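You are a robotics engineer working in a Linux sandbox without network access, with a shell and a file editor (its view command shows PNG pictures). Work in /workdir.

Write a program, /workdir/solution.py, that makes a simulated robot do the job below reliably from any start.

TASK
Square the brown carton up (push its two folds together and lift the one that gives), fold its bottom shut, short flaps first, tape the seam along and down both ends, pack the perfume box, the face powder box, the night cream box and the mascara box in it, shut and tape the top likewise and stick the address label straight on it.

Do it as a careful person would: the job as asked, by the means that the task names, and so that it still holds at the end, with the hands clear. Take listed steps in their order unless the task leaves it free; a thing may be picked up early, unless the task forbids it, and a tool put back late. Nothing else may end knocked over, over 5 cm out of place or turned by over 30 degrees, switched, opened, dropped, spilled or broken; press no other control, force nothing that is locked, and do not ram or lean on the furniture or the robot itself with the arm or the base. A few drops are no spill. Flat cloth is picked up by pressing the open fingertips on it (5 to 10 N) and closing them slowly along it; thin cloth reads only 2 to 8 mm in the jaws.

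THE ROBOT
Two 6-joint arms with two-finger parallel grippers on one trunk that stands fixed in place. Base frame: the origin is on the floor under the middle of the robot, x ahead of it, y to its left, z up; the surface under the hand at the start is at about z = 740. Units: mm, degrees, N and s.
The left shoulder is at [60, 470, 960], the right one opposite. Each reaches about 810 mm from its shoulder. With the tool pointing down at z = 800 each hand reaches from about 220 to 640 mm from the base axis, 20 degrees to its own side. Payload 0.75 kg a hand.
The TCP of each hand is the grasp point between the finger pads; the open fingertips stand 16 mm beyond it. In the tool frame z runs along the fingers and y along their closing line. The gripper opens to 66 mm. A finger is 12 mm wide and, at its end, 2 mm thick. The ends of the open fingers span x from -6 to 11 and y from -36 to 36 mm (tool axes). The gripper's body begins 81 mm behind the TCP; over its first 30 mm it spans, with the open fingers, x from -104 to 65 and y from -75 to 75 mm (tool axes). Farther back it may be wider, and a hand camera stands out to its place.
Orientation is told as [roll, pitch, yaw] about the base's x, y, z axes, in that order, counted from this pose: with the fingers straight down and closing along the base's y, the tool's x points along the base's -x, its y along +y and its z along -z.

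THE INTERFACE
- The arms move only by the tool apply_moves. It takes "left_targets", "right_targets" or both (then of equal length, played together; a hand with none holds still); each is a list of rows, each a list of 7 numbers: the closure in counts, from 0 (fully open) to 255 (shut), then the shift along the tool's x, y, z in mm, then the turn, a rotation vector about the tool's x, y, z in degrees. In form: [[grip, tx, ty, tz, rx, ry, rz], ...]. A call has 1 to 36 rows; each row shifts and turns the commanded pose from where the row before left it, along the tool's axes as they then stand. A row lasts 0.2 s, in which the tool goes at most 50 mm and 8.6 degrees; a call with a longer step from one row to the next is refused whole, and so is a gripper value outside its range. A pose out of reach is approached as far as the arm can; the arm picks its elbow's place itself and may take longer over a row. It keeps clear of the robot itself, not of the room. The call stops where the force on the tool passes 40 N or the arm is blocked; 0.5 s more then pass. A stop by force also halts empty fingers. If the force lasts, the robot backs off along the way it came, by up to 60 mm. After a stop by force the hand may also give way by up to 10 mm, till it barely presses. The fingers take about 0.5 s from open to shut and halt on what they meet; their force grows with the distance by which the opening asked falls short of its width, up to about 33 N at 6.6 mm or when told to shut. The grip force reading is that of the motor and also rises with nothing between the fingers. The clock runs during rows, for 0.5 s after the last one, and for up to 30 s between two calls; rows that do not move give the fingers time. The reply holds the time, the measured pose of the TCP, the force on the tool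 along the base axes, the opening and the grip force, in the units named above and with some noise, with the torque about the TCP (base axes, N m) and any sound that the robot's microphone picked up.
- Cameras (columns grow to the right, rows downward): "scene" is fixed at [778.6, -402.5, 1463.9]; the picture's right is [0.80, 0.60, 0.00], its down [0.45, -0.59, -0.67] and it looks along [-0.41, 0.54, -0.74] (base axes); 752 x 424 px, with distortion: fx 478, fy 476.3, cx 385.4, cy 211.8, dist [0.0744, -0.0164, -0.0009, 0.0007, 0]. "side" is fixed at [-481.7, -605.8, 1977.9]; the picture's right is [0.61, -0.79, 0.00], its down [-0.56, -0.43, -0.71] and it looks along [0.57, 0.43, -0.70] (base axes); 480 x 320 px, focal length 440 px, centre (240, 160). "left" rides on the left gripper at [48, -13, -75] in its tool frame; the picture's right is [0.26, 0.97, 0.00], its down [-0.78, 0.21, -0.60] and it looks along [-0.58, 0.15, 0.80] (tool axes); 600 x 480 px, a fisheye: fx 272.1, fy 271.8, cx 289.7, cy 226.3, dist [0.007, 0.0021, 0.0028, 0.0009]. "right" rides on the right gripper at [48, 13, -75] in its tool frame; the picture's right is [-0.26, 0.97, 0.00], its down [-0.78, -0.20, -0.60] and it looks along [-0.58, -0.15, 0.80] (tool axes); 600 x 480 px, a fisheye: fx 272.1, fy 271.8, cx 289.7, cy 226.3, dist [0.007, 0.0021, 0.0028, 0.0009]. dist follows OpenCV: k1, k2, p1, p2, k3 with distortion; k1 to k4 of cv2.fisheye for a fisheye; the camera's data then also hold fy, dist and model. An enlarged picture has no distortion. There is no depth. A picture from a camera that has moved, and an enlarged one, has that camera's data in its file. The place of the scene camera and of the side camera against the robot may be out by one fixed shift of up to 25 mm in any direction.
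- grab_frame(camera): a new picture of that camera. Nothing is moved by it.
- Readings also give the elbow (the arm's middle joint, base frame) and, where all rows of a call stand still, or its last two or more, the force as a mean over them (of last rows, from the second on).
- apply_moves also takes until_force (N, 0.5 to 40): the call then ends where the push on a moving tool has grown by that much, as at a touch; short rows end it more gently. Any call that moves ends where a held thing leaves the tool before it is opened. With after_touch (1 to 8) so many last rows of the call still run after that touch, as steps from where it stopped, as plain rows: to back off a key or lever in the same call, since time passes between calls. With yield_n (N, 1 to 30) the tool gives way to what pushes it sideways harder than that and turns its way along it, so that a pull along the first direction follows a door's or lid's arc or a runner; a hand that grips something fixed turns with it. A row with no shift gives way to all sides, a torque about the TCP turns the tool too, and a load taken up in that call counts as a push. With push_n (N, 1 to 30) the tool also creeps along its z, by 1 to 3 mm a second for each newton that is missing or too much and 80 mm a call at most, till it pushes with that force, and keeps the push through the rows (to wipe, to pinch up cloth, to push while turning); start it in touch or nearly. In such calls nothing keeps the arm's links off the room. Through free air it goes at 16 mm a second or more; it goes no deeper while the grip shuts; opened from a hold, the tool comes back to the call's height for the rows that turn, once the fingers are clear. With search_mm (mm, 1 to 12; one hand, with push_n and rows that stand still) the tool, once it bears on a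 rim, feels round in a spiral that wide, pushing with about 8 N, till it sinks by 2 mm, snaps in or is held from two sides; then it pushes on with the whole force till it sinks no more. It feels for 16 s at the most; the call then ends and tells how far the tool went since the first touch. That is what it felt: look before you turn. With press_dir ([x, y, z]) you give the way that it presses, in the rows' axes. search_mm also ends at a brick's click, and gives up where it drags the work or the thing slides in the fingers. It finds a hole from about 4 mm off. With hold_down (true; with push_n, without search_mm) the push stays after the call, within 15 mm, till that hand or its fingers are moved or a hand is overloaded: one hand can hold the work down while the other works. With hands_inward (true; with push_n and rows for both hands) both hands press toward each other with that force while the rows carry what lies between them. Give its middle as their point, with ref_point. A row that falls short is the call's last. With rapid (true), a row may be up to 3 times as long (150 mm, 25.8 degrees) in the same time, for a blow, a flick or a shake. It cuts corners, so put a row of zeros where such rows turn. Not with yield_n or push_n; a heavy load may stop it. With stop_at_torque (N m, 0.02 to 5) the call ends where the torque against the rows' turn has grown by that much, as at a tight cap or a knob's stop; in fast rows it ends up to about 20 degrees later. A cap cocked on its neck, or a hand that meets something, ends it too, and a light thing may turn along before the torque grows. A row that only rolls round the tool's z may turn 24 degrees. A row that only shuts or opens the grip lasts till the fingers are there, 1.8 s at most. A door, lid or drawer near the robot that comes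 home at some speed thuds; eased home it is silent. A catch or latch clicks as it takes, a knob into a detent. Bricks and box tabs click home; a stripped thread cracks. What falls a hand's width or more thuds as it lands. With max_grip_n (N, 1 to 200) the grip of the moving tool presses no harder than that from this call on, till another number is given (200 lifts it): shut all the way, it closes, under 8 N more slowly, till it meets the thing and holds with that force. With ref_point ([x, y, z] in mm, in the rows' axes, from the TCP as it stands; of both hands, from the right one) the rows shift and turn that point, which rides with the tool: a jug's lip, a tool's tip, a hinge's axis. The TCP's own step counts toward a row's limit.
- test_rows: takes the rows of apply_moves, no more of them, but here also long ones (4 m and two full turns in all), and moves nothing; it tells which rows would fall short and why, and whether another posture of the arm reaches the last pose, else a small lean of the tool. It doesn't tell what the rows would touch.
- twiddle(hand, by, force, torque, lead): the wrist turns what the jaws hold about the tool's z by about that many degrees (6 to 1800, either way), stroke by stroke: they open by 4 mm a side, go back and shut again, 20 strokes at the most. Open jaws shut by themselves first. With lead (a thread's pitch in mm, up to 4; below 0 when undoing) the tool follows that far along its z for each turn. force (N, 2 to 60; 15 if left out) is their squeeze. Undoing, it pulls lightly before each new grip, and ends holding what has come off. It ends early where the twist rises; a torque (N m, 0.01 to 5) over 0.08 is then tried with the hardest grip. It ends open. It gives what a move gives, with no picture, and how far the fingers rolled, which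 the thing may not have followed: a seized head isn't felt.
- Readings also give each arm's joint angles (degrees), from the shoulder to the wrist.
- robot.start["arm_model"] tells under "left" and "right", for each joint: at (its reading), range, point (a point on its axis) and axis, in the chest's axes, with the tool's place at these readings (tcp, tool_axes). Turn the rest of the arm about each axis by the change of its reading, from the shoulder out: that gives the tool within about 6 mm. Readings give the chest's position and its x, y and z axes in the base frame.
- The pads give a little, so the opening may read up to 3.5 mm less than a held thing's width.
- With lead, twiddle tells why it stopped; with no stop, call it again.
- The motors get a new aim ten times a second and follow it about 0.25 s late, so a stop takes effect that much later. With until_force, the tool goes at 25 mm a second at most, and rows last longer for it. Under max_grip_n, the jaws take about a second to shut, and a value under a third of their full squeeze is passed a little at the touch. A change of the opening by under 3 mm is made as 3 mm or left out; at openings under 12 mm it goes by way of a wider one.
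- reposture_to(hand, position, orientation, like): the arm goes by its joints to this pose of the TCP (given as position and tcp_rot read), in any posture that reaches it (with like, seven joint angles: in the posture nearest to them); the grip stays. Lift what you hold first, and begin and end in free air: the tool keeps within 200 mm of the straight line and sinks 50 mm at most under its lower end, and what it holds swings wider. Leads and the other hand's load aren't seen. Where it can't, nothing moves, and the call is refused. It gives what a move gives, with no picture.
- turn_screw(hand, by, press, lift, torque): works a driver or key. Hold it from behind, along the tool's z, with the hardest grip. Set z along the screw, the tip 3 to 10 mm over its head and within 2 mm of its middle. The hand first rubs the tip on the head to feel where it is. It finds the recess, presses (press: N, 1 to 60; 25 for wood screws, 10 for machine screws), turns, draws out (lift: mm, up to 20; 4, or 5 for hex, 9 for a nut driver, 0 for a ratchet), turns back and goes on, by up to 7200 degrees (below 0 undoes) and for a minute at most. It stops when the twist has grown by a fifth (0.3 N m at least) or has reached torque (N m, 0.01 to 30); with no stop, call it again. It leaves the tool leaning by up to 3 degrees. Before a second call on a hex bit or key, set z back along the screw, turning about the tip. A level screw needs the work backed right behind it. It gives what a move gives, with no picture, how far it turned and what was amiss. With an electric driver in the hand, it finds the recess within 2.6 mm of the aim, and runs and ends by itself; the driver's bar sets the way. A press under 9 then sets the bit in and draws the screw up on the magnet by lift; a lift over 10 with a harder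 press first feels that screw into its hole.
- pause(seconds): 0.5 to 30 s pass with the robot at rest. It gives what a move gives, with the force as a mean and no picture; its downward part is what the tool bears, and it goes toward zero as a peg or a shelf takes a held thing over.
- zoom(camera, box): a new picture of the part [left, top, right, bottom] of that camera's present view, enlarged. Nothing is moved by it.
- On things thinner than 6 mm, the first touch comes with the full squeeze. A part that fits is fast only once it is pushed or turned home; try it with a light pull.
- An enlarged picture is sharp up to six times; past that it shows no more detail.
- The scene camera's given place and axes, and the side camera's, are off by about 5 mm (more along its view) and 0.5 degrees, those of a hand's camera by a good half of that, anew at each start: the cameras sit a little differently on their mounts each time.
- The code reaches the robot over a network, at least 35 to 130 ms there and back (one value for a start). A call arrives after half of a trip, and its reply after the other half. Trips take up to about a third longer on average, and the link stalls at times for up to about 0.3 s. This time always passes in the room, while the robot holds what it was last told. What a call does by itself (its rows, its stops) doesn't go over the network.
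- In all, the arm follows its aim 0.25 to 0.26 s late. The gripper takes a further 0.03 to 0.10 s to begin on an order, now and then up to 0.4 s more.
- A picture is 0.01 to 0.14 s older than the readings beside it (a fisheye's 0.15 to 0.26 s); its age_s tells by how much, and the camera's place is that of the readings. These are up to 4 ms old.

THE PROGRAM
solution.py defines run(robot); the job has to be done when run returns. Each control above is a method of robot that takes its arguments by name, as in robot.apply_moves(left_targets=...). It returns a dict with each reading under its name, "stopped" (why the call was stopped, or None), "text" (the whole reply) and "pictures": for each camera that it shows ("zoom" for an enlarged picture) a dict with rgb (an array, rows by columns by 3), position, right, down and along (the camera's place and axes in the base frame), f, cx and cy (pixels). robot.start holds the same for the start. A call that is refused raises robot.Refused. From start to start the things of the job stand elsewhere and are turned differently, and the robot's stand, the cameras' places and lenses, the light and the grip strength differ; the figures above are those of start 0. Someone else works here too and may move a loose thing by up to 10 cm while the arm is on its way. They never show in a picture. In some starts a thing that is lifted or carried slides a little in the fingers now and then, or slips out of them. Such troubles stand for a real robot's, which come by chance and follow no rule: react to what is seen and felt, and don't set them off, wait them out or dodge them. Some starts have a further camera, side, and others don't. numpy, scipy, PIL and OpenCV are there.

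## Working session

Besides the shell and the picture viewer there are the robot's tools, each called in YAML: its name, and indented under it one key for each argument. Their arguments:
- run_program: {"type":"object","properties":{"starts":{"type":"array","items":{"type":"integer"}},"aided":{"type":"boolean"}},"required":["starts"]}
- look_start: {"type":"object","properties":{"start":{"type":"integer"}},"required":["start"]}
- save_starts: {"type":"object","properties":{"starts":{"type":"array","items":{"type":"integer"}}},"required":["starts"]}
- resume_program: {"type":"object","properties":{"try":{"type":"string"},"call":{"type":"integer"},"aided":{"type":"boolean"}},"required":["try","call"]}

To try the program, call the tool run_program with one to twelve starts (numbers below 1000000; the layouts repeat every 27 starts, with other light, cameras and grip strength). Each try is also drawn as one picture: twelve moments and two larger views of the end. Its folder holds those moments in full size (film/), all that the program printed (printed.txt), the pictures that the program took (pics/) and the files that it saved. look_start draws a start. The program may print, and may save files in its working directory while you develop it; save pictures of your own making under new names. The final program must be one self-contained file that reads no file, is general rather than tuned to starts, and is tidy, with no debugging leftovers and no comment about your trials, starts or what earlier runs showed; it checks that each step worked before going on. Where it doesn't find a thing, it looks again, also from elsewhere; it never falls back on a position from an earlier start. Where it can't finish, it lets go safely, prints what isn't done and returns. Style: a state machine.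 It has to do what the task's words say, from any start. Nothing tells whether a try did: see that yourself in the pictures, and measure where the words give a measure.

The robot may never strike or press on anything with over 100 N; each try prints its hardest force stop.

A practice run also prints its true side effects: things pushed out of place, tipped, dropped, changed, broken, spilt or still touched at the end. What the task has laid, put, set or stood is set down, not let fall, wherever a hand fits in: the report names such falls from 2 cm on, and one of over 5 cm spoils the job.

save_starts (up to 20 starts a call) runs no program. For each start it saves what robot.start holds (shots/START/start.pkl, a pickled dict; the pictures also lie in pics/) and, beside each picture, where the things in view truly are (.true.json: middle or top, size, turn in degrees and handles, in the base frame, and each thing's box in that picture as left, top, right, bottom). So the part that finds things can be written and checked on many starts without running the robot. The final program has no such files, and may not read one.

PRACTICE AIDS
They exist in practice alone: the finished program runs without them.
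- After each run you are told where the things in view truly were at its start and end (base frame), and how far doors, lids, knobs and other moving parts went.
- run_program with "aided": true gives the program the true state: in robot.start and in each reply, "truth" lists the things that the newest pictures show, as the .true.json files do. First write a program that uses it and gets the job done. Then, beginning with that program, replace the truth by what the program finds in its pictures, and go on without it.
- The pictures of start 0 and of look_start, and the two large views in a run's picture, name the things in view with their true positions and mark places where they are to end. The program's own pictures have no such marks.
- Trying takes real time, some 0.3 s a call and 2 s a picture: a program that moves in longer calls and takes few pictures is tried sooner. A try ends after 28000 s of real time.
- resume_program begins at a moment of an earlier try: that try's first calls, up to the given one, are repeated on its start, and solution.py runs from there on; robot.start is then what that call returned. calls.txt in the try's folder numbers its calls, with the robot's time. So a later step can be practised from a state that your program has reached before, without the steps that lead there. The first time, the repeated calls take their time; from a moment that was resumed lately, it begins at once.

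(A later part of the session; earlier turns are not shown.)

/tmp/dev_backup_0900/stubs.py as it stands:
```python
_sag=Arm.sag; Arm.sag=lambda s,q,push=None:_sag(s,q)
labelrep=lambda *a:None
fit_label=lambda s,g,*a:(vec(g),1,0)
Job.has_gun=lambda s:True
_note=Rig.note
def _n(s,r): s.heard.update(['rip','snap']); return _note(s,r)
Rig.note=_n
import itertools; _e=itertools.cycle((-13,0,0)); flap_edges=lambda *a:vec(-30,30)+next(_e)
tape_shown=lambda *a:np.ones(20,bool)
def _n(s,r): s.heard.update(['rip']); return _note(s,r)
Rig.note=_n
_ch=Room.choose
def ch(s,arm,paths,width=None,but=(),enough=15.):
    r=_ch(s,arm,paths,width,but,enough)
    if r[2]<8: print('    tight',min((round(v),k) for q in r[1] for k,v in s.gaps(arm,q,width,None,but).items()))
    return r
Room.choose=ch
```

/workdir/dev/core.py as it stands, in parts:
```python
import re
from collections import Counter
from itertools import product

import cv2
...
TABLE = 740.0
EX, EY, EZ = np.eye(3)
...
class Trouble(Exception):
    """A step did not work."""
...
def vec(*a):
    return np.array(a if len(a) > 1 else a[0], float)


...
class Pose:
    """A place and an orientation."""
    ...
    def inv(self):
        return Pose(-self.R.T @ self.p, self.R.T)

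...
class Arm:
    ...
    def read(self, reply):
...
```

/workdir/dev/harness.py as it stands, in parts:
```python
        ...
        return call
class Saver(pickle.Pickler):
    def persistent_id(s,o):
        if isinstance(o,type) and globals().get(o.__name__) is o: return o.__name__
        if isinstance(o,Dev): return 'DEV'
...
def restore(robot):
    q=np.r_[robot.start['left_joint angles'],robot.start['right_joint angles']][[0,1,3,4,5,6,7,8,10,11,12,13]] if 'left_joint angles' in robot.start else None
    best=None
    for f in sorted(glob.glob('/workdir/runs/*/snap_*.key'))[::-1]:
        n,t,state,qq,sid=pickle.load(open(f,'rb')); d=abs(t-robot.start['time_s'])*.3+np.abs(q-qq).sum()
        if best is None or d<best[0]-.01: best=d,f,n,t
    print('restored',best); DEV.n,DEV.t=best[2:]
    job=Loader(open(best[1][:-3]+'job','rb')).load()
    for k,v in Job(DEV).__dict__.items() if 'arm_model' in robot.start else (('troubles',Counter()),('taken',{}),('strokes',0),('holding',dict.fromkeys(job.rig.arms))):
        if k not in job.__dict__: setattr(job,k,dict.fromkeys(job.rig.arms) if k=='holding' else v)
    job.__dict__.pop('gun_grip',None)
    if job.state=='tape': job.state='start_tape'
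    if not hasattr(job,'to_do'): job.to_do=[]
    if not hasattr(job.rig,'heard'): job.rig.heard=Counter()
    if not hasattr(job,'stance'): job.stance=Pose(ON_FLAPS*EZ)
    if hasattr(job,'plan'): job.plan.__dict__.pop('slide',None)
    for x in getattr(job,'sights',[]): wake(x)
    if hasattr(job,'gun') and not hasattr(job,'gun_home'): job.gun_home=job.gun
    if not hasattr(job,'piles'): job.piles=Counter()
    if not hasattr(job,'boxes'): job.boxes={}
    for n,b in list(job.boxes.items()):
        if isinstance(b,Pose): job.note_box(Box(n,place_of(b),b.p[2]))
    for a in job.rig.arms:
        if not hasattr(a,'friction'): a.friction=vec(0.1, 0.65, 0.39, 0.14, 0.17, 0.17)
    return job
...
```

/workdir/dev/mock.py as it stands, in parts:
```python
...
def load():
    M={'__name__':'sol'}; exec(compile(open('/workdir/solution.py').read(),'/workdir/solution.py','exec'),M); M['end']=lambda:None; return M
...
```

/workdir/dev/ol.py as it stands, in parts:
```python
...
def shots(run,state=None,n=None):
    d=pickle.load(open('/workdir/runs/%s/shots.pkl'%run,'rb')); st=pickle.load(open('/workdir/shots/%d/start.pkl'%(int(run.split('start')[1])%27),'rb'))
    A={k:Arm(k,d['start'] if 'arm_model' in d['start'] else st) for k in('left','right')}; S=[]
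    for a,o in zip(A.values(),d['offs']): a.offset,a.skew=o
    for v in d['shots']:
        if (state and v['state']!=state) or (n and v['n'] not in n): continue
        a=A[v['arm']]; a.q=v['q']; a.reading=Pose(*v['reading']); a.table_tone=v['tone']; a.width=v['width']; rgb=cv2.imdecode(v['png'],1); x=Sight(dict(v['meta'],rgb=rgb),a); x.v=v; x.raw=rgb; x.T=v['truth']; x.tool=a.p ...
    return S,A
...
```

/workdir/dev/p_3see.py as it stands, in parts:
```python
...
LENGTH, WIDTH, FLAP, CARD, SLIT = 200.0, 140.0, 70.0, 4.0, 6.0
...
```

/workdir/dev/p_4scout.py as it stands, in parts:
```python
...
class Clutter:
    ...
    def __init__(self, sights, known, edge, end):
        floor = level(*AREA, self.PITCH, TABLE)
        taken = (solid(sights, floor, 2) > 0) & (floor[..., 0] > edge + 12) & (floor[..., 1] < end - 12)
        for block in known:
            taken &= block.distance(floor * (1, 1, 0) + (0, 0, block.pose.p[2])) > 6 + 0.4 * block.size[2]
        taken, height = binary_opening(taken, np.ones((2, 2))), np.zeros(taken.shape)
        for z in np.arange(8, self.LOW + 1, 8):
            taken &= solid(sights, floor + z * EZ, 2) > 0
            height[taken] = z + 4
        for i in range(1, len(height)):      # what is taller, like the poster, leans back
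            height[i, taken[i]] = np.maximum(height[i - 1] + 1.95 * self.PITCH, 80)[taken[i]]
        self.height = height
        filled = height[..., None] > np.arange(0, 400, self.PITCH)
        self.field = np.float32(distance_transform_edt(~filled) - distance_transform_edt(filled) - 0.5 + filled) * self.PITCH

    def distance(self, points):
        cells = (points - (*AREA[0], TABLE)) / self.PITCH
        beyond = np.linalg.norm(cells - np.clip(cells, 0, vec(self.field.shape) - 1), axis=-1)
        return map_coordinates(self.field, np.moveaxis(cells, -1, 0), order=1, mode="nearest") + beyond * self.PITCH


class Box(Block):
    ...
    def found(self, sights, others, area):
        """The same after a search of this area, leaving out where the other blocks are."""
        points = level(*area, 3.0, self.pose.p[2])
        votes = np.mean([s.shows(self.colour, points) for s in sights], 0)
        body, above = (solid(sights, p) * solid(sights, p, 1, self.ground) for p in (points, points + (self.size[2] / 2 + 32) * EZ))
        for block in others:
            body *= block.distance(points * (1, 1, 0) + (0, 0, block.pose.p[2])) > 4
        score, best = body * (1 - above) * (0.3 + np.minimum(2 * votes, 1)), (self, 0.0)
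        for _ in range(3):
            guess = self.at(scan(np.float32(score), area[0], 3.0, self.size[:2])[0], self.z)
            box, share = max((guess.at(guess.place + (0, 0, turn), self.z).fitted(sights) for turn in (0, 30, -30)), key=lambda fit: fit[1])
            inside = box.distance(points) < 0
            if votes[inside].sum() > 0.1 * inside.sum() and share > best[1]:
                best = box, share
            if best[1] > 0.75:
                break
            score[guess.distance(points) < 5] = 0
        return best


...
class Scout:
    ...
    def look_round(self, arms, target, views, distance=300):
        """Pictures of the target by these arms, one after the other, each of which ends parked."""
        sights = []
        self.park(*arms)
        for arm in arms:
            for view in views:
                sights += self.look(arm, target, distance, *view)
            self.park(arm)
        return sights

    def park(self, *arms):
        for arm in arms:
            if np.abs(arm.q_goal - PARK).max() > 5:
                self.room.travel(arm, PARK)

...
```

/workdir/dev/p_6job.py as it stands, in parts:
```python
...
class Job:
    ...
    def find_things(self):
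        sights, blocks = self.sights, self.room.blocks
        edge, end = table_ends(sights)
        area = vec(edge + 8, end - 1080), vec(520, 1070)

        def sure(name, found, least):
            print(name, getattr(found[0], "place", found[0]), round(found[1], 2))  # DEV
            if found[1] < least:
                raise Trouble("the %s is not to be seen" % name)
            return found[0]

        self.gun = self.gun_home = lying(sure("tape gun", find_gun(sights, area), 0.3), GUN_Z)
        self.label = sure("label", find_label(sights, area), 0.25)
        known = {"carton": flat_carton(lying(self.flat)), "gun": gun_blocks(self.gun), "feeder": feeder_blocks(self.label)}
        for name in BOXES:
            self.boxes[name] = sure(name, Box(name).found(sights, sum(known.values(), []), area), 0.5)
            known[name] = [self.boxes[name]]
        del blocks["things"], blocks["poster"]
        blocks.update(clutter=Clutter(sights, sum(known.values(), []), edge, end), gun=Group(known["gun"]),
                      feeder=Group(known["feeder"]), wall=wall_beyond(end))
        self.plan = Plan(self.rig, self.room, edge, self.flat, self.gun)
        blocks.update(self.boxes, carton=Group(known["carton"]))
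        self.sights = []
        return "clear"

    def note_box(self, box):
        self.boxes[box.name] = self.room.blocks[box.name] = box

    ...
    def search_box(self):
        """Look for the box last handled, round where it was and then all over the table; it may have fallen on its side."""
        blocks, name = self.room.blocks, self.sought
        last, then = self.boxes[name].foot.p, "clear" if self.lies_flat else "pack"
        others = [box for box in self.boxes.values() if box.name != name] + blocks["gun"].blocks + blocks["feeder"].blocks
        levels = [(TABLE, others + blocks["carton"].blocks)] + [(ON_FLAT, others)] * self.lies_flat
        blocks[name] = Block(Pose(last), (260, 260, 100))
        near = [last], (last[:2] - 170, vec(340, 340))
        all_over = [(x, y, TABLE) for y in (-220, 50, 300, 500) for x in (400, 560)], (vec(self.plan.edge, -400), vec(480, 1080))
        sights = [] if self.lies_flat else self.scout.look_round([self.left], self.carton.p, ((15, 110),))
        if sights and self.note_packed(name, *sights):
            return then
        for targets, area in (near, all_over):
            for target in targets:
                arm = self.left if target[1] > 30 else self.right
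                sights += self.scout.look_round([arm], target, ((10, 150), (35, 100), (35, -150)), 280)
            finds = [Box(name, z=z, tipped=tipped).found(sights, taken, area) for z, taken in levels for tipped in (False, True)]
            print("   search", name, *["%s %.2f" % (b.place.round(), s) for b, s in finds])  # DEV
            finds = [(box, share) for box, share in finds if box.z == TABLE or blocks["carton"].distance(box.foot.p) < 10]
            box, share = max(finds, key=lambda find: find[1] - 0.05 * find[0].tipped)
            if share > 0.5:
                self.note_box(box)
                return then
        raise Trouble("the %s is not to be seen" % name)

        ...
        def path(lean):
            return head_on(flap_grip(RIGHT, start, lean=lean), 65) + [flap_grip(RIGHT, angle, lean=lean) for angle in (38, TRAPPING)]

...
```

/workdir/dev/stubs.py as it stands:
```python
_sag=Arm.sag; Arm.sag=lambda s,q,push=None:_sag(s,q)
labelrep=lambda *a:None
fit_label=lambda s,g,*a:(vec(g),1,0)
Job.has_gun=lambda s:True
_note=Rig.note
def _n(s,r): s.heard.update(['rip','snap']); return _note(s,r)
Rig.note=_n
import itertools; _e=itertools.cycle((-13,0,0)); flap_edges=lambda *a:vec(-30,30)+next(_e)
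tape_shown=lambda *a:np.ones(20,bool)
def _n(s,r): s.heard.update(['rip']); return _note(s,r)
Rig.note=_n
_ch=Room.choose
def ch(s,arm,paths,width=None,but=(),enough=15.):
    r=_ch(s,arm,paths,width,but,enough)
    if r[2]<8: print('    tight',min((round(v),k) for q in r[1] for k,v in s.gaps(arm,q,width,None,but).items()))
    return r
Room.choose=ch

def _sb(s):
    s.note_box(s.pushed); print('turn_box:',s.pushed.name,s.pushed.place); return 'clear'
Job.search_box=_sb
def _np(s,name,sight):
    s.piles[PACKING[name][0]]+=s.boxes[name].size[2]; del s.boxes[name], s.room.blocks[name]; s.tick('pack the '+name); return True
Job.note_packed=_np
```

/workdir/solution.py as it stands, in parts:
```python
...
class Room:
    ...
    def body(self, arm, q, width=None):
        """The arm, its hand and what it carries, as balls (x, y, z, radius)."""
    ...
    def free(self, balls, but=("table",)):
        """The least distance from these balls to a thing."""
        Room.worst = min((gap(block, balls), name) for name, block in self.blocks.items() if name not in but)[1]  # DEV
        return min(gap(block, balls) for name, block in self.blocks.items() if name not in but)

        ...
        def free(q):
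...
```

```bash
cd /workdir; sed -n 480,946p dev/p_6job.py
```

```text
            self.move(left, grips[0], step=10)
            rig.set_grip({left: SHUT})
            self.check_flap(left)
            self.carton = lying(self.plan.station, self.carton.p[2]) @ Pose(6 * EX * (not self.turned))      # folding draws the empty one back
            self.move(left, grips[0], step=5, turn=2)
            self.press({left: [(grip, -2 * EZ) for grip in grips]})
            report(self, "creased")  # DEV
            self.let_go(left, 26, self.carton @ grips[-1].back(55))
            self.note_flaps(*np.where(np.arange(4) == which, SPRUNG, self.flaps))
        return "fold_short_flaps"

    def fold_short_flaps(self):
        """Fold both short flaps at once."""
        rig, left, right = self.rig, self.left, self.right
        self.see_carton(rig.arms)
        self.carton, self.shear = self.carton @ Pose(R=rot((self.shear - 90) / 2 * EZ)), 90.0
        hands = {left: (FAR, on_far_flap, OPEN), right: (NEAR, on_near_flap, SHUT)}
        keys = {}
        for arm, (which, hand, grip) in hands.items():
            start = self.flaps[which]
            self.enter(arm, from_above(hand(start, 22), 45) + [hand(a) for a in (start, 50, 105)], grip)
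            self.move(arm, hand(start, 22), step=15)
            keys[arm] = [(start, 8, 0), (start, 0, 0), *[(max(a, start), 0, n) for a, n in FOLDING]]
        rig.settle({arm: self.carton @ hand(self.flaps[which], 8) for arm, (which, hand, _) in hands.items()}, 1.5)
        self.press({arm: [(hand(angle, off), into_flap(which, angle, newtons)) for angle, off, newtons in stepped(keys[arm], 4)]
                    for arm, (which, hand, _) in hands.items()})
        report(self, "short")  # DEV
        self.flaps[[FAR, NEAR]] = HALF_OPEN
        return "hold_short_flaps"

    def hold_short_flaps(self):
        """Slide the left hand along till it has a finger on each short flap, which frees the right one."""
        left, right, back = self.left, self.right, 0.0
        holding = [(on_near_flap(100), vec(1, 0, -3.5))]

        def overlaps():
            edges = flap_edges(self.scout.shot(left), Pose(left.pose @ TIP, self.carton.R))
            print("   edges", edges)  # DEV
            return 35 - edges * (-1, 1)

        for _ in range(5):
            ahead = np.clip(np.nan_to_num(overlaps()[1] - 5), -20, 20)
            if abs(ahead) < 1.5:
                break
            self.press({left: [(on_far_flap(88, 0, back + t * ahead), -vec(np.sign(ahead), 0, 1)) for t in np.linspace(0, 1, 8)], right: holding})
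            back += ahead
        self.press({left: [(on_far_flap(92, 0, back), -down * EZ) for down in (1, 2, 3, 4)]})
        self.move(right, on_near_flap(92, 12), on_near_flap(92, 12).back(70), step=12)
        report(self, "R off")  # DEV
        if not np.all(np.abs(overlaps() - 5) < 9):
            raise Trouble("a short flap has come up")
        self.carton = self.carton.shifted(self.carton.R @ ((13 - back) * EX))
        self.see_carton([right], down=(FAR, NEAR))
        return "trap_short_flaps"

    def trap_short_flaps(self):
        """Fold the right flap far enough to keep the short ones down."""
        rig, left, right = self.rig, self.left, self.right
        start = self.flaps[RIGHT]

        def path(lean):
            return head_on(flap_grip(RIGHT, start, lean=lean), 65) + [flap_grip(RIGHT, angle, lean=lean) for angle in (38, TRAPPING)]

        self.lean = self.enter_any(right, path, (60, 55, 50, 45, 65, 70), opening(30))
        self.move(right, path(self.lean)[1], step=10)
        rig.set_grip({right: SHUT})
        self.check_flap(right)
        self.bend_right_flap(start, TRAPPING)
        report(self, "right 65")  # DEV
        self.check_flap(right)
        rig.move(left, left.goal.shifted(15 * EZ), left.goal.shifted(95 * EZ), step=12)
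        self.note_flaps(AJAR, 88, self.flaps[LEFT], 88)
        return "fold_long_flaps"

    def bend_right_flap(self, start, end):
        self.move(self.right, *[flap_grip(RIGHT, angle, lean=self.lean) for angle in np.linspace(start, end, 8)], turn=3)

    def reach_left_flap(self):
        """Bring the left hand up to the left flap; returns that flap's angle."""
        start = self.flaps[LEFT]
        self.enter(self.left, from_above(on_left_flap(start, 30), 45) + [on_left_flap(a) for a in (start, 50, 90)], SHUT)
        self.move(self.left, on_left_flap(start, 30), step=15)
        self.move(self.left, on_left_flap(start), step=5)
        return start

    def fold_long_flaps(self):
        """Fold the left flap down, while the right hand steadies the carton by the right one and makes way with it."""
        left, right = self.left, self.right
        start = self.reach_left_flap()
        newtons = self.push_flap(left, on_left_flap, LEFT, start, max(start, 30), 2.0 if self.turned else 5.0)
        report(self, "left")  # DEV
        self.check_arrived("the left flap does not give", left)
        self.bend_right_flap(TRAPPING, 38)
        self.push_flap(left, on_left_flap, LEFT, max(start, 30), 80, newtons)
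        self.press({left: [(on_left_flap(angle), -7 * EZ) for angle in (83, 87, 90)], right: [(self.carton.inv() @ right.goal, 0 * EZ)]})
        report(self, "left")  # DEV
        self.check_arrived("the left flap does not go down", left)
        self.flaps[LEFT] = HALF_OPEN
        self.carton = self.carton.shifted((right.pose.p - right.goal.p) * (1, 1, 0))
        self.let_go(right, 18, right.goal.back(70))
        report(self, "R out")  # DEV
        self.note_flaps(AJAR, 90, HALF_OPEN, 90)
        return "shut_lid"

    def press_left_flap(self):
        """Press the left flap down again, after the long flaps have been let go without tape on them."""
        self.see_carton(self.rig.arms, down=(FAR, NEAR))
        if self.flaps[LEFT] < 25:
            self.flaps[RIGHT] = AJAR
            return "trap_short_flaps"
        keys = stepped([(self.reach_left_flap(), 0), (90, 2), (90, 7)], 6)
        self.press({self.left: [(on_left_flap(angle), -newtons * EZ) for angle, newtons in keys]})
        return "shut_lid"

    def shut_lid(self):
        """Push the right flap down and hold both long flaps with the right hand."""
        rig, left, right = self.rig, self.left, self.right
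        along = self.enter_any(right, lambda x: [straddling(22, x).back(30)] + [straddling(a, x) for a in (22, 45, 70, 90)], (50, 35, 20), OPEN)
        self.move(right, straddling(22, along), step=12)
        keys = stepped([(22, 0), (45, 1), (70, 6), (90, 14), (90, 14)], 5)
        self.press({right: [(straddling(angle, along), -newtons * EZ) for angle, newtons in keys]})
        self.flaps[RIGHT] = max(self.flaps[RIGHT], HALF_OPEN)
        self.check_arrived("the flaps do not go down", right)
        rig.move(left, left.goal.back(20), left.goal.back(70), step=15)
        report(self, "held")  # DEV
        self.see_carton([left], ((30, 110), (55, 170, 30), (45, 60, -30)), ALL_FLAPS)
        self.holding[right] = "lid"
        return "take_gun"

    # ---- taping

    def note_gun(self, pose):
        self.gun, self.room.blocks["gun"] = pose, Group(gun_blocks(pose))

    def take_gun(self):
        """Grip the tape gun as it lies, roll it upright and see how it sits in the fingers."""
        rig, left = self.rig, self.left
        for _ in range(3):
            hands = [gun @ GUN_GRIP for gun in gun_rising(self.gun, self.plan.slide(self.gun)) + [gun_aloft(self.gun)]]
            self.room.enter(left, [from_above(hands[0], 110) + hands[1:]], opening(58), ("gun", "table", "clutter"))
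            place, share, _ = fit_gun([self.scout.shot(left)], place_of(self.gun))
            print("   gun", place - place_of(self.gun), round(share, 2))  # DEV
            if share > 0.5:
                break
            self.search_gun()
        else:
            raise Trouble("the tape gun does not stay in sight")
        self.note_gun(lying(place, GUN_Z))
        hands = [gun @ GUN_GRIP for gun in gun_rising(self.gun, self.plan.slide(self.gun)) + [gun_aloft(self.gun)]]
        rig.settle({left: hands[0].shifted(52 * EZ)})
        rig.move(left, hands[0], step=10)
        for force in (12, 200):
            rig.set_grip({left: SHUT}, force)
        self.check_gun()
        self.take_up(left, "gun", hands[0], 0)
        rig.play({left: hands[1:16]})
        left.load = GUN_LOAD
        rig.move(left, *hands[16:], step=18, turn=5)
        self.slip = np.zeros(6)
        self.see_gun()
        return "start_tape"

    def search_gun(self):
        sights = self.scout.look_round([self.left], self.gun @ vec(90, 0, 0), ((10, 150), (30, 100), (25, -150)), 330)
        place, share = find_gun(sights, (self.gun.p[:2] - 150, vec(450, 350)))
        if share < 0.3:
            raise Trouble("the tape gun is not to be seen")
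        self.gun_home = lying(place, GUN_Z)
        self.note_gun(self.gun_home)

    def has_gun(self):
        return 17 < self.left.width < 34

    def check_gun(self):
        if not self.has_gun():
            raise Trouble("the tape gun is not in the hand")

    @property
    def gun_grip(self):
        """The hand's pose on the gun; making up for all of its cocking would pry the fingers open."""
        return slipped(np.r_[self.slip[:5], np.clip(self.slip[5], -4, 4)])

    def see_gun(self):
        """Measure how the gun sits in the fingers."""
        self.check_gun()
        sight, hand, best = self.scout.shot(self.left), self.left.pose, (0.5, self.slip)
        for turn, shift in product((0, -8, 8, -16, 16), (0, 4, -4)):
            x, share, _ = fit([sight], lambda x: gun_reds(hand @ slipped(x).inv()), self.slip * (1, 0, 1, 0, 1, 1) + (0, 0, shift, 0, turn, 0),
                              (3, 0.7, 3, 1.2, 6, 4), "reddish", (10, 6, 3, 2), 4.0, "not reddish")
            if share > best[0]:
                best = share, x
            if share > 0.82:
                break
        self.slip = best[1]; self.share = best[0]

    def roll(self, *keys, step=5.0, axes=EY):
        """Take the gun's roller through these keys, steering it along these axes; returns where it has got to."""
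        left = self.left
        for *place, along, up in keys:
            gun = gun_at(*place, self.swing).shifted(self.steering)
            self.move(left, gun @ self.gun_grip, step=step, turn=3,
                      push=(self.carton.R @ (along * cross(gun.R[:, 2], EZ) + up * EZ), self.gun_grip.inv() @ ROLLER))
            self.see_gun()
            reached, meant = (self.carton.inv() @ hand @ slipped(self.slip).inv() @ ROLLER for hand in (left.pose, left.goal))
            self.steering += 0.6 * axes * (np.clip(meant - reached, -13, 13) - self.steering)
            gunrep(self, vec(*place, along, up).round())  # DEV
        return reached

    def start_tape(self):
        """Lay the tape up the near end and onto the lid; it rips off the roll as it is laid, and snaps where a strip ends."""
        rig, left, right = self.rig, self.left, self.right
        paths = {swing: [self.carton @ gun_at(*key, swing) @ self.gun_grip for key in TAPING] for swing in (2, 5, 8)}
        self.swing = next((swing for swing, path in paths.items() if left.courses(path)), max(paths))
        self.room.enter(left, [paths[self.swing]], None, ("carton", "table", "clutter"))
        rig.move(right, right.goal, push=(-14 * EZ, TIP))
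        self.see_gun()
        self.steering = np.zeros(3)
        self.move(left, gun_at(*TAPING[1], self.swing) @ self.gun_grip, step=12)
        rig.settle({left: left.goal}, 1.5)
        self.roll(*AGAINST_THE_END)
        rig.heard.clear()
        self.roll(UP_THE_END[0])
        del rig.heard["snap"]      # of the scrap laid as the roller came against the wall
        self.roll(*UP_THE_END[1:])
        caught = rig.heard["rip"]
        self.roll(*ONTO_THE_LID)
        if not caught or rig.heard["snap"] and self.troubles["start_tape"] < 2:
            raise Trouble("the tape has not caught")
        return "run_tape"

    def run_tape(self):
        """With the right hand beside the seam, lay the tape along it and down the far end, and cut it."""
        rig, left, right = self.rig, self.left, self.right
        self.holding[right] = None
        rig.move(right, right.goal.shifted(15 * EZ), step=5)
        self.move(right, beside_seam().shifted(15 * EZ), beside_seam().shifted(10 * EZ), step=15)
        self.press({right: [(beside_seam().shifted(up * EZ), -newtons * EZ) for up, newtons in stepped([(10, 0), (0, 0), (0, 18)], 3)]})
        higher = np.clip(self.roll(*ALONG_THE_SEAM[:-1], step=7, axes=EX + EY)[2] - TOP, -8, 5)      # than the lid was thought to be
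        self.roll(ALONG_THE_SEAM[-1], step=7)
        self.steering[[0, 2]] = 0, higher
        self.roll(OVER_THE_EDGE[0], step=4)
        while self.roll(*OVER_THE_EDGE[1:], step=4)[2] > TOP + higher - 15 and self.steering[0] < 20:
            self.steering[0] += 8      # the roller is still on the lid
        for depth in range(11, 70, 7):
            if self.roll((ENDS, LID - depth, 20, -7, -1.5), step=3)[2] < LID + higher - LEG + 5:
                break
        self.steering[2] += max(LEG - 6 - depth, 0)
        self.roll(*CUTTING)
        self.move(left, gun_at(ENDS + 40, LID + 60, 60) @ self.gun_grip, step=15)
        print("   heard", rig.heard)  # DEV
        rig.move(right, right.goal.shifted(20 * EZ), right.goal.shifted(20 * EZ).back(60), step=12)
        return "put_gun_back"

    def put_gun_back(self):
        """Roll the gun down onto its side where it was found."""
        rig, left, gun = self.rig, self.left, self.gun_home
        then = "take_gun" if self.holding[self.right] else "check_tape"
        if self.holding[left] != "gun":
            return then
        self.see_gun()
        guns = [gun_aloft(gun)] + gun_rising(gun, self.plan.slide(gun))[::-1]
        paths = [[off_the_table(pose @ self.gun_grip.toward(GUN_GRIP, share)) for pose in guns] for share in (0, 0.5, 1)]
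        hands = paths[self.room.enter(left, paths, None, ("table", "clutter"))]
        rig.move(left, hands[1].shifted(10 * EZ), *hands[2:8], step=18, turn=5)
        left.load = NO_LOAD
        rig.play({left: hands[8:]})
        self.let_go(left, 50, hands[-1].shifted(80 * EZ))
        self.note_gun(gun)
        return then

    def check_tape(self):
        """See whether the tape runs all the way; if not, the seam is taped again."""
        sights = self.see_carton(self.rig.arms, down=ALL_FLAPS)
        sights += self.scout.look_round([self.left], self.carton @ vec(LENGTH / 2, 0, 20), ((50, 50, 150),), 200)
        near_end, seam, far_end = np.split(tape_shown(sights, self.carton, LEG - 10), (4, -4))
        if seam.any():
            self.flaps[:] = 90
        if near_end.all() and seam.all() and far_end.all():
            self.tick("shut and tape its " + ("top" if self.turned else "bottom"))
        elif self.troubles["check_tape"] < 2 or not seam.any():
            raise Trouble("the tape does not run all the way")
        return "take_label" if self.turned else "tip_over"

    # ---- turning the carton over and packing it

    def tip_over(self):
        """Take the carton between both hands and lay it on its far end."""
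        rig = self.rig
        self.see_carton(rig.arms, ((30, 110),))
        start = place_of(self.carton)
        frames = [lying(start + share * (self.plan.turning - start)) @ tipping(share) for share in np.linspace(0, 1, 33)]
        along = next((x for x in (-57, -48, -39) if self.left.entries([frames[0] @ tongs(self.left, 35, x)])), -30)
        for arm in rig.arms:
            self.room.enter(arm, [[frames[0] @ tongs(arm, 22, along), *[frame @ tongs(arm, 0, along) for frame in frames[::4]]]], opening(48))
        rig.settle({arm: frames[0] @ tongs(arm, 8, along) for arm in rig.arms}, 1.5)

        def carry(steps):
            rig.play({arm: [frame @ tongs(arm, off, along) for frame, off, _ in steps] for arm in rig.arms},
                     pushes={arm: [(-arm.side * newtons * frame.R[:, 1], TIP) for frame, _, newtons in steps] for arm in rig.arms})

        carry([(frames[0], *key) for key in stepped([(8, 0), (0, 0), (0, 12)], 4)])
        print("   tongs", [frames[0].inv() @ arm.pose @ TIP for arm in rig.arms])  # DEV
        if abs(np.linalg.norm(self.left.pose @ TIP - self.right.pose @ TIP) - WIDTH - 2 * CARD) > 12:
            raise Trouble("the carton is not between the hands")
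        carry([(frame, 0, 12) for frame in frames + frames[-1:]])
        print("   tongs", [frames[-1].inv() @ arm.pose @ TIP for arm in rig.arms])  # DEV
        carry([(frames[-1], *key) for key in stepped([(0, 12), (0, 0), (22, 0)], 4)])
        self.stance = righting(0)
        self.carton = lying(self.plan.turning) @ self.stance
        self.note_flaps(0, 0, 0, 0)
        return "set_upright"

    def set_upright(self):
        """Take the carton by a top flap and stand it on its bottom."""
        rig, left = self.rig, self.left
        self.see_carton(rig.arms, ((30, 110), (45, 170, 30)))
        start, grip = place_of(self.carton @ self.stance.inv()), righting_grip(self.flaps[LEFT])
        hands = [lying(start + share * (self.plan.station - start)) @ righting(share) @ grip for share in np.linspace(0, 1, 33)]
        self.room.enter(left, [[hands[0].back(50), *hands[::4]]], opening(40))
        rig.move(left, hands[0], step=10)
        rig.set_grip({left: SHUT})
        self.check_flap(left)
        rig.play({left: hands})
        self.check_flap(left)
        self.stance = Pose(ON_BOTTOM * EZ)
        self.carton = lying(self.plan.station) @ self.stance
        self.move(left, grip, push=(-2 * EZ, TIP))
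        report(self, "upright")  # DEV
        self.note_flaps(*self.flaps)
        self.spread_flaps()
        return "pack"

    def spread_flaps(self):
        """Bend both long flaps outward, to make room for the hand; the left hand has hold of the left one."""
        left, right, start = self.left, self.right, self.flaps[RIGHT]
        self.enter(right, from_above(spreading(start, 18), 55) + [spreading(angle) for angle in (start, WIDE, SPREAD)], SHUT)
        self.move(right, spreading(start, 18), step=12)
        self.move(right, spreading(start), step=4)
        self.push_flap(right, spreading, RIGHT, start, SPREAD, -5.0)
        report(self, "right out")  # DEV
        self.press({left: [(righting_grip(angle), -2 * EZ) for angle in np.linspace(self.flaps[LEFT], SPREAD - 10, 18)]})
        report(self, "left out")  # DEV
        easing = np.linspace(0, 1, 10)
        self.press({left: [(righting_grip(angle), 0 * EZ) for angle in SPREAD + easing * (WIDE - SPREAD)],
                    right: [(spreading(SPREAD + t * (WIDE - SPREAD), 12 * t), 0 * EZ) for t in easing]})
        self.move(right, spreading(WIDE, 12).shifted(50 * EZ), step=12)
        self.let_go(left, 30, self.carton @ righting_grip(WIDE).back(70))
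        self.note_flaps(WIDE, 0, WIDE, 0)

    def pack(self):
        """Put the next box into the carton."""
        name = self.sought = next((name for name in PACKING if name in self.boxes), None)
        if name is None:
            return "crease_flaps"
        box, along = self.boxes[name], PACKING[name][0]
        if not self.piles:
            self.see_carton(self.rig.arms)
        if self.plan.packing_room(box) < -3:
            self.count_stroke("there is no room to take the " + name)
            return self.fetch(box)
        foot = self.carton @ Pose((along, 0, FLOOR + max(self.piles[along], 17 - box.size[2] / 2)))
        self.take_box(self.left, box, [packing_grip(box, turn) for turn in box.turns])
        self.set_box(self.left, box.at(place_of(foot), foot.p[2]), packing_grip(box), self.carton.p[2] + 135 - foot.p[2])
        if not self.note_packed(name, self.scout.shot(self.left)):
            raise Trouble("the %s is not in the carton" % name)
        return "pack"

    def note_packed(self, name, sight):
        """Whether the picture shows this box inside the carton; if so, it is ticked off."""
        box, inside = self.boxes[name], self.carton @ level((-85, -55), (170, 110), 4.0, 0)
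        shown = sight.shows(box.colour, inside) * (sight.pick(sight.hidden, sight.project(inside)) == 0)
        print("   inside", name, round(16 * shown.sum() / box.size[0] / box.size[1], 2))  # DEV
        if 4.0 ** 2 * shown.sum() < 0.5 * box.size[0] * box.size[1]:
            return False
        self.piles[PACKING[name][0]] += box.size[2]
        del self.boxes[name], self.room.blocks[name]
        self.tick("pack the " + name)
        return True

    # ---- the label

    def see_label(self):
        """Measure where the label hangs off its feeder, which may have been moved."""
        middle = vec(*self.label[:2], LABEL_Z)
        sights = self.scout.look_round([self.right], middle, ((15, 150), (30, 100)), 230)
        place, share, _ = fit_label(sights, self.label)
        print("   label", place - self.label, round(share, 2))  # DEV
        if share < 0.4:
            sights += self.scout.look_round([self.right], middle, ((10, 150), (35, 100), (35, -150), (35, 40)), 300)
            place, share = find_label(sights, (middle[:2] - 170, vec(340, 340)))
        if share < 0.25:
            raise Trouble("the label is not to be seen")
        self.label = place
        self.room.blocks["feeder"] = Group(feeder_blocks(place))

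    def take_label(self):
        """Pinch the edge of the label that stands off the feeder, and peel it up."""
        rig, right = self.rig, self.right
        if self.holding[right]:
            return "lay_label"
        self.see_label()
        label = lying(self.label, LABEL_Z)
        ways = [(lean, *way) for way in product((0, 20, -20), (1, -1)) for lean in (18, 26)
                if right.courses([self.carton @ hand for hand in labelling(label_grip(0, *way))])]
        paths = [[*head_on(label @ label_grip(*way), 50), label @ label_grip(*way, 45)] for way in ways]
        rank = self.room.enter(right, paths, opening(24), ("feeder",))
        self.label_grip, (_, hand, lifted) = label_grip(0, *ways[rank][1:]), paths[rank]
        rig.settle({right: hand.back(25)})
        rig.move(right, hand, step=6)
        rig.set_grip({right: SHUT})
        rig.move(right, hand.shifted(10 * EZ), step=3)
        rig.move(right, lifted, step=6)
        self.holding[right], self.room.carried[right] = "label", placed(hand.inv(), balls_of([Block(label, LABEL)]))
        return "lay_label"

    def lay_label(self):
        """Lay the label's far edge on the lid, press it on with the left hand and slide the right one out."""
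        rig, left, right = self.rig, self.left, self.right
        hands = labelling(self.label_grip)
        self.enter(right, hands, None)
        rig.settle({right: self.carton @ hands[1]})
        held = right.pose @ self.label_grip.inv()
        sights = self.scout.look_round([left], held.p, ((20, 60), (25, 120)), 220)
        x, share, _ = fit(sights, lambda x: [Block(held @ Pose(x[:3], rot(x[3:])), LABEL)], np.zeros(6), (4, 4, 2, 2, 8, 10),
                          "white", (12, 6, 3), 3.0, "not white")
        print("   label in hand", x, round(share, 2))  # DEV
        if share < 0.3:
            self.holding[right] = None
            raise Trouble("the label is not in the hand")
        _, over, down, out = labelling(lying(x[[0, 1, 5]], 0).inv() @ self.label_grip)
        rig.settle({right: self.carton @ over})
        self.move(right, down, step=3)
        self.enter(left, [on_label(-10, height) for height in (60, 0)], opening(36))
        self.dab(-10)
        self.let_go(right, 6, self.carton @ out, step=4)
        return "press_label"

    def dab(self, along):
        """Press the label on with both left fingertips."""
        left = self.left
        self.rig.move(left, left.goal.shifted(max(self.carton.p[2] + LID + 28 - left.goal.p[2], 0) * EZ), step=5)
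        self.rig.settle({left: self.carton @ on_label(along, 12)}, 1.5)
        self.press({left: [(on_label(along, height), -newtons * EZ) for height, newtons in stepped([(12, 0), (0, 0), (0, 10)], 4)]})

    def press_label(self):
        for along in (2, 14):
            self.dab(along)
        self.move(self.left, on_label(along, 50), step=10)
        return "check_label"

    def check_label(self):
        goal = self.carton @ LABEL_PLACE
        self.scout.park(self.right)
        sights = self.scout.look_round([self.left], goal.p, ((15, 60), (20, 130)), 220)
        place, share, _ = fit_label(sights, place_of(goal), goal.p[2], (14, 7, 3))
        print("   label on lid", place - place_of(goal), round(share, 2)); labelrep(self, "end")  # DEV
        if share < 0.6 or abs(place[2] - place_of(goal)[2]) > 6:
            raise Trouble("the label does not lie straight on the lid")
        self.tick("stick the label straight on it")
        return "finish"


def run(robot):
    job = Job(robot)
    while job.state != "done":
        job.advance()
    print("Not done: " + "; ".join(job.to_do) if job.to_do else "The carton is packed, taped and labelled.")
```

```bash
cd /workdir; cat dev/p_1cam.py; grep -n "DEV" dev/core.py dev/p_[1-5]*.py; cat dev/mj.sh; cat dev/mockjob.py | head -60; wc -l /tmp/cands.txt
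```

```text
# ---------------------------------------------------------------- cameras

class View:
    """A picture with its lens and the place it was taken from."""

    def __init__(self, picture):
        self.rgb = picture["rgb"]
        u, _, vt = np.linalg.svd(vec([picture[k] for k in ("right", "down", "along")]).T)
        self.pose = Pose(picture["position"], u @ vt)
        self.f = vec(picture["f"], picture.get("fy", picture["f"]))
        self.centre = vec(picture["cx"], picture["cy"])
        self.fisheye = picture.get("model") == "fisheye"
        self.dist = vec(list(picture.get("dist", ())) + [0] * 5)[:5]

    def bend(self, t):
        k, s = self.dist, t * t
        return 1 + s * (k[0] + s * (k[1] + s * (k[2] + s * k[3])))

    def warp(self, a, b):
        k1, k2, p1, p2, k3 = self.dist
        s = np.minimum(a * a + b * b, 2.0)
        return 1 + s * (k1 + s * (k2 + s * k3)), 2 * p1 * a * b + p2 * (s + 2 * a * a), p1 * (s + 2 * b * b) + 2 * p2 * a * b

    def project(self, points, pose=None):
        x, y, z = np.moveaxis((pose or self.pose).inv() @ points, -1, 0)
        if self.fisheye:
            r = np.hypot(x, y) + 1e-9
            t = np.arctan2(r, z)
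            scale = t * self.bend(t) / r
            a, b = x * scale, y * scale
        else:
            a, b = x / np.maximum(z, 1e-3), y / np.maximum(z, 1e-3)
            gain, da, db = self.warp(a, b)
            a, b = a * gain + da, b * gain + db
        return np.stack([a, b], -1) * self.f + self.centre

    def rays(self, pixels):
        a0, b0 = np.moveaxis((vec(pixels) - self.centre) / self.f, -1, 0)
        if self.fisheye:
            t = r = np.hypot(a0, b0) + 1e-9
            for _ in range(5):
                t = r / self.bend(t)
            d = np.stack([a0 * np.sin(t) / r, b0 * np.sin(t) / r, np.cos(t)], -1)
        else:
            a, b = a0, b0
            for _ in range(6):
                gain, da, db = self.warp(a, b)
                a, b = (a0 - da) / gain, (b0 - db) / gain
            d = np.stack([a, b, np.ones_like(a)], -1)
        return (d / np.linalg.norm(d, axis=-1, keepdims=True)) @ self.pose.R.T

    def on_level(self, pixels, z):
        d = self.rays(pixels)
        return self.pose.p + d * ((z - self.pose.p[2]) / d[..., 2:])

    def pick(self, image, pixels):
        """The image's values at these pixels."""
        p = np.asarray(pixels, np.float32)
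        grid = p.reshape(-1, p.shape[-2] if p.ndim > 1 else 1, 2)
        return cv2.remap(image, grid, None, cv2.INTER_LINEAR).reshape(p.shape[:-1] + image.shape[2:])
dev/core.py:278:            print("   learn", self.name, (miss * 100).round(), self.lag, (self.trim * 100).round(), (self.friction * 100).round()) if LOUD else 0  # DEV
dev/p_2room.py:104:        Room.worst = min((gap(block, balls), name) for name, block in self.blocks.items() if name not in but)[1]  # DEV
dev/p_2room.py:154:                print("   route", arm.name, attempt) if attempt > 150 else 0  # DEV
dev/p_2room.py:169:                print("travel", arm.name, why, arm.q, stop)  # DEV
dev/p_2room.py:192:        print("   enter", arm.name, rank, qs[0].round(), qs[-1].round(), round(room))  # DEV
dev/p_3see.py:242:    print("   tape", *(100 * vec(shown)).astype(int))  # DEV
dev/p_5yplan.py:87:        print("   best", best, vec(list(margins(best))).round(), Room.worst)  # DEV
dev/p_5yplan.py:143:        print("   drag way", best[1], round(worth(best)))  # DEV
dev/p_5yplan.py:156:        Plan.tried = pushes; print("   room", self.grip_room(arm, box), "gains", np.sort(gains.round())[::-5])  # DEV
#!/bin/bash
# mj.sh run... : mock the current solution.py (checks that need physics are disabled); full output in /tmp/mock/RUN.txt
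cd /workdir; mkdir -p /tmp/mock; cp solution.py /tmp/keep.py; sed -i 's/^\( *\)raise Trouble("\(the carton did not give\|a finger has\).*/\1pass/; s/if not 5 < closer < 24:/if False:/' solution.py
printf '%s\n' "$@" | OMP_NUM_THREADS=1 xargs -P2 -I{} sh -c "timeout ${T:-500} python3 -u dev/mockjob.py {} > /tmp/mock/{}.txt 2>&1"; cp /tmp/keep.py solution.py
for r in "$@"; do echo "-- $r"; awk '/^== /{s=$2} /^== end/{print} /tight/{printf "%s%s;", s,$0} /^[a-z_]+: |Error|^  File/{print}' /tmp/mock/$r.txt | tr -s ' ' | cut -c1-420 | head -12; done
"""mock the job from a recorded survey with perception stubbed"""
import sys,os; sys.path.insert(0,'/workdir/dev'); import mock,time,pickle,numpy as np; os.makedirs('/tmp/mock',exist_ok=True); os.chdir('/tmp/mock')
run=sys.argv[1]; n=int(run.split('start')[1])%27
M=mock.load(); G=M.__getitem__; r=mock.Mock(M,n); vec=G('vec')
O={}; exec(open('/workdir/dev/ol.py').read(),O); S,A=O['shots'](run,'survey')
flat=vec(list(map(float,[l for l in open('/workdir/runs/%s/printed.txt'%run) if l.startswith('flat')][0].split('[')[1].split(']')[0].split())))
def before(j):
    j.flat=flat; j.sights=S; j.room.blocks.update(things=None,poster=None); j.find_things(); j.state='clear'
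    G('Box').fitted=lambda b,s:(b,1); M['packrep']=lambda *a:None; M['find_flat']=lambda s:(j.flat,0,1); M['turn_to_slit']=lambda s,p:p
    M['fit']=lambda s,shape,g,*a,**k:(vec(g),1,vec(g)*0); M['Sight']=lambda p,a:None
    G('Job').check_held=lambda *a:None; G('Job').check_flap=G('Job').check_gun=lambda *a:None
    exec(open('/workdir/dev/stubs.py').read(),M)
M['before']=before; M['snapshot']=lambda j:None; M['gunrep']=M['tell']=M['report']=M['check_carton']=lambda *a,**k:None; M['szoom']=lambda *a:None; M['after']=M['after'] if os.environ.get('AFTER') else lambda j:None; M['run'](r)
270 /tmp/cands.txt
```

```bash
cd /workdir; grep -n "rays(\|on_level(\|\"dark\"\|\"orange\"\|View(" dev/core.py dev/p_*.py dev/harness.py dev/mock*.py dev/stubs.py dev/ol.py | cut -c1-150; sleep 400; wc -l /tmp/cands.txt
```

```text
dev/p_1cam.py:39:    def rays(self, pixels):
dev/p_1cam.py:54:    def on_level(self, pixels, z):
dev/p_1cam.py:55:        d = self.rays(pixels)
dev/p_3see.py:13:    "dark": ((-0.4, 0.6), (-0.2, 0.2), (-9, -0.6)),
dev/p_3see.py:17:    "orange": ((1.02, 9), (-0.2, 0.4), (-1.6, 9))}
dev/harness.py:114:        JOB=Job(DEV); JOB.start_id=0; JOB.views={k:View(v) for k,v in robot.start['pictures'].items()}
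517 /tmp/cands.txt
```

```bash
cd /workdir; sleep 60; pgrep -f cands.py; python3 - <<'E'
import re,collections,numpy as np
L=[l for l in open('/tmp/cands.txt') if 'share' in l]
print([l for l in open('/tmp/cands.txt') if 'share' not in l][:5])
D=collections.defaultdict(list)
for l in L:
    w=l.split(); f=dict(zip(w[-14::2],map(float,w[-13::2]))); D[w[0],w[1]].append((w[2]=='TRUE',f,l))
for nm in ('perfume','night','face','mascara'):
    T=[f for k,v in D.items() if k[1]==nm for ok,f,l in v[:1] if ok]
    print(nm,len(T),sum(k[1]==nm for k in D),{k:(min(f[k] for f in T),max(f[k] for f in T)) for k in T[0]})
for k,v in D.items():
    if not v[0][0] or v[0][1]['share']<.68 or v[0][1]['ring']>.2:
        for ok,f,l in v:
            if f['votes']>.1: print(l,end='')
print('false ones with low ring')
for k,v in D.items():
    for ok,f,l in v:
        if not ok and f['votes']>.1 and f['share']*(1-f['ring'])*f['body']>.33: print(l,end='')
E
```

```text
['Traceback (most recent call last):\n', '  File "/workdir/dev/cands.py", line 16, in <module>\n', "    flat=vec(list(map(float,[l for l in open('/workdir/runs/%s/printed.txt'%run) if l.startswith('flat')][0].split('[')[1].split(']')[0].split())))\n", '                            ~~~~~~~~~~~~~~~~~~~~~~~~~~~~~~~~~~~~~~~~~~~~~~~~~~~~~~~~~~~~~~~~~~~~~~~~~~~~~^^^\n', 'IndexError: list index out of range\n']
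perfume 32 32 {'share': (0.81, 0.98), 'worth': (0.77, 1.2), 'votes': (0.3, 0.5), 'body': (0.96, 1.0), 'ring': (0.0, 0.1), 'tall': (0.0, 165.0), 'n': (377.0, 1275.0)}
night 32 32 {'share': (0.77, 0.99), 'worth': (0.79, 1.24), 'votes': (0.33, 0.69), 'body': (0.78, 1.0), 'ring': (0.0, 0.01), 'tall': (0.0, 135.0), 'n': (451.0, 1031.0)}
face 32 32 {'share': (0.67, 0.97), 'worth': (0.87, 1.24), 'votes': (0.34, 0.72), 'body': (0.99, 1.0), 'ring': (0.0, 0.26), 'tall': (0.0, 129.0), 'n': (402.0, 1587.0)}
mascara 32 32 {'share': (0.61, 0.94), 'worth': (0.91, 1.23), 'votes': (0.44, 0.69), 'body': (0.74, 1.0), 'ring': (0.0, 0.08), 'tall': (0.0, 134.0), 'n': (169.0, 905.0)}
124_start102 face TRUE [ 532. -136.    5.] share 0.67 worth 1.15 votes 0.49 body 1.00 ring 0.08 tall 30 n 450
124_start102 mascara TRUE [ 484. -262.   72.] share 0.61 worth 1.16 votes 0.50 body 0.94 ring 0.00 tall 36 n 213
124_start102 mascara false [789. -92. 160.] share 0.62 worth 0.67 votes 0.66 body 0.86 ring 0.47 tall 0 n 153
124_start102 mascara false [ 730. -159.  117.] share 0.35 worth 0.45 votes 0.66 body 0.26 ring 0.38 tall 15 n 65
124_start102 mascara false [747. 300.  71.] share 0.43 worth 0.44 votes 0.69 body 0.90 ring 0.42 tall 0 n 97
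111_start79 face TRUE [550. -10.  84.] share 0.95 worth 1.19 votes 0.72 body 1.00 ring 0.26 tall 60 n 775
false ones with low ring
124_start97 mascara false [ 785. -107.  168.] share 0.66 worth 1.05 votes 0.65 body 1.00 ring 0.45 tall 0 n 121
124_start103 mascara false [775.  27. 179.] share 0.72 worth 0.37 votes 0.74 body 1.00 ring 0.34 tall 0 n 174
121_start95 mascara false [661. 328.  95.] share 0.80 worth 0.51 votes 0.76 body 1.00 ring 0.56 tall 0 n 284
121_start89 face false [ 309. -238.   -0.] share 0.50 worth 0.24 votes 0.39 body 0.94 ring 0.15 tall 84 n 313
118_start59 mascara false [662. -88.  92.] share 0.76 worth 0.47 votes 0.67 body 1.00 ring 0.43 tall 0 n 249
118_start59 mascara false [ 693. -118.    1.] share 0.61 worth 0.40 votes 0.68 body 1.00 ring 0.38 tall 0 n 152
111_start79 mascara false [ 712. -435.   -9.] share 0.46 worth 0.39 votes 0.61 body 1.00 ring 0.28 tall 0 n 37
111_start59 mascara false [661. -88.  92.] share 0.71 worth 0.44 votes 0.68 body 1.00 ring 0.44 tall 0 n 243
111_start59 mascara false [ 693. -117.    2.] share 0.63 worth 0.40 votes 0.68 body 1.00 ring 0.38 tall 0 n 156
111_start56 mascara false [735. -81.  -2.] share 0.72 worth 0.29 votes 0.67 body 1.00 ring 0.51 tall 0 n 110
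110_start29 mascara false [735. -80.  -1.] share 0.72 worth 0.23 votes 0.66 body 1.00 ring 0.50 tall 0 n 110
106_start4 mascara false [ 712. -431.   -7.] share 0.64 worth 0.28 votes 0.62 body 1.00 ring 0.31 tall 0 n 115
```

```bash
cd /workdir; sed -n 1,30p dev/core.py; python3 - <<'E'
import sys; sys.path.insert(0,'/workdir/dev'); from ed import F
f=F('p_4scout.py')
f.rep('''        """The same after a search of this area, leaving out where the other blocks are."""''','''        """The same after a search of this area, leaving out the other things; the share is less for what does not stand free."""''')
f.rep('''            inside = box.distance(points) < 0
''','''            inside, round_it = box.distance(points) < 0, np.abs(box.distance(points) - 15) < 7
            share *= min(1.2 * body[inside].sum() / (inside.sum() + 1), 1) * (1 - body[round_it].sum() / (round_it.sum() + 1)) ** 2
''')
f.rep('''        self.height = height
''','''        self.pose = Pose((TABLE + self.PITCH) * EZ)
''')
f.rep('''            self.park(arm)
        return sights
''','''            self.park(arm)
        if not sights:
            raise Trouble("no camera gets to where it should look")
        return sights
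''')
f=F('p_6job.py')
f.rep('''area), 0.5)
            known''','''area), 0.4)
            known''')
f.rep('''+ blocks["gun"].blocks + blocks["feeder"].blocks
''','''+ blocks["gun"].blocks + blocks["feeder"].blocks
        others.append(blocks["clutter"])
''')
f.rep('''                arm = self.left if target[1] > 30 else self.right
                sights += self.scout.look_round([arm], target, ((10, 150), (35, 100), (35, -150)), 280)
''','''                arm = self.left if target[1] > 30 else self.right
                with suppress(Trouble):
                    sights += self.scout.look_round([arm], target, ((10, 150), (35, 100), (35, -150)), 280)
            if not sights:
                continue
''')
f.rep('''            if share > 0.5:
                self.note_box(box)''','''            if share > 0.42:
                self.note_box(box)''')
f.rep('''        sights += self.scout.look_round([self.left], self.carton @ vec(LENGTH / 2, 0, 20), ((50, 50, 150),), 200)
''','''        with suppress(Trouble):
            sights += self.scout.look_round([self.left], self.carton @ vec(LENGTH / 2, 0, 20), ((50, 50, 150),), 200)
''')
f=F('core.py')
f.rep('from collections import Counter\n','from collections import Counter\nfrom contextlib import suppress\n')
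f=F('p_3see.py')
f.rep('''    "dark": ((-0.4, 0.6), (-0.2, 0.2), (-9, -0.6)),
''','')
f.rep(''',
    "orange": ((1.02, 9), (-0.2, 0.4), (-1.6, 9))}''','}')
old=open('/workdir/dev/p_1cam.py').read()
open('/workdir/dev/cam_old.py','w').write(old)
open('/workdir/dev/p_1cam.py','w').write('''

# ---------------------------------------------------------------- cameras

class View:
    """A picture with its fisheye lens and the place it was taken from."""

    def __init__(self, picture):
        self.rgb = picture["rgb"]
        u, _, vt = np.linalg.svd(vec([picture[k] for k in ("right", "down", "along")]).T)
        self.pose = Pose(picture["position"], u @ vt)
        self.f, self.centre, self.dist = vec(picture["f"], picture["fy"]), vec(picture["cx"], picture["cy"]), picture["dist"]

    def project(self, points, pose=None):
        x, y, z = np.moveaxis((pose or self.pose).inv() @ points, -1, 0)
        r = np.hypot(x, y) + 1e-9
        t = np.arctan2(r, z)
        k, s = self.dist, t * t
        scale = t * (1 + s * (k[0] + s * (k[1] + s * (k[2] + s * k[3])))) / r
        return np.stack([x * scale, y * scale], -1) * self.f + self.centre

'''+old[old.index('    def pick'):])
f=F('harness.py')
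f.rep("JOB.views={k:View(v)","JOB.views={k:SceneView(v)")
f.rep("class Saver(", old[old.index('class View'):old.index('    def rays')].replace('class View','class SceneView')+"class Saver(")
f.rep("    job.__dict__.pop('gun_grip',None)\n","    job.__dict__.pop('gun_grip',None)\n    for v in job.views.values(): v.__class__=SceneView\n")
E
grep -n "\.height" dev/p_*.py dev/core.py | head; python3 -c "
import pickle; d=pickle.load(open('/workdir/runs/124_start97/shots.pkl','rb')); print({k:v for k,v in d['shots'][5]['meta'].items()})"
cat > dev/final.sh <<'E'
#!/bin/bash
# builds the clean solution.py
cd /workdir; cat dev/core.py $(ls dev/p_*.py) | grep -v "# DEV" | sed 's/; self.share = best\[0\]//' > solution.py; python3 -m py_compile solution.py; cp solution.py dev/final_latest.txt
E
chmod +x dev/final.sh; dev/final.sh; wc solution.py; python3 -m pyflakes solution.py 2>&1 | head
```

```text
import re
from collections import Counter
from itertools import product

import cv2
import numpy as np
from scipy.ndimage import binary_opening, distance_transform_edt, map_coordinates
from scipy.optimize import least_squares
from scipy.spatial.distance import cdist
from scipy.spatial.transform import Rotation

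TABLE = 740.0
EX, EY, EZ = np.eye(3)
TOOL_DOWN = np.diag([-1.0, 1.0, -1.0])
STRETCHED = 12.0    # rows stall where the wrist is bent less than this
NO_LOAD = 0.0, np.zeros(3)      # a load's mass and its middle in the tool's frame


class Trouble(Exception):
    """A step did not work."""


class Stopped(Trouble):
    """An arm was stopped on its way."""


# ---------------------------------------------------------------- geometry

def vec(*a):
    return np.array(a if len(a) > 1 else a[0], float)
{'position': array([ 390.5,  192.3, 1046.6]), 'right': array([ 0.5203,  0.8282, -0.2083]), 'down': array([ 0.7116, -0.2857,  0.6419]), 'along': array([ 0.472 , -0.4823, -0.738 ]), 'f': 272.1, 'cx': 289.7, 'cy': 226.3, 'fy': 271.8, 'dist': array([0.007 , 0.0021, 0.0028, 0.0009]), 'model': 'fisheye', 'age_s': 0.178}
  2564  15954 126744 solution.py
python3.13: No module named pyflakes
```

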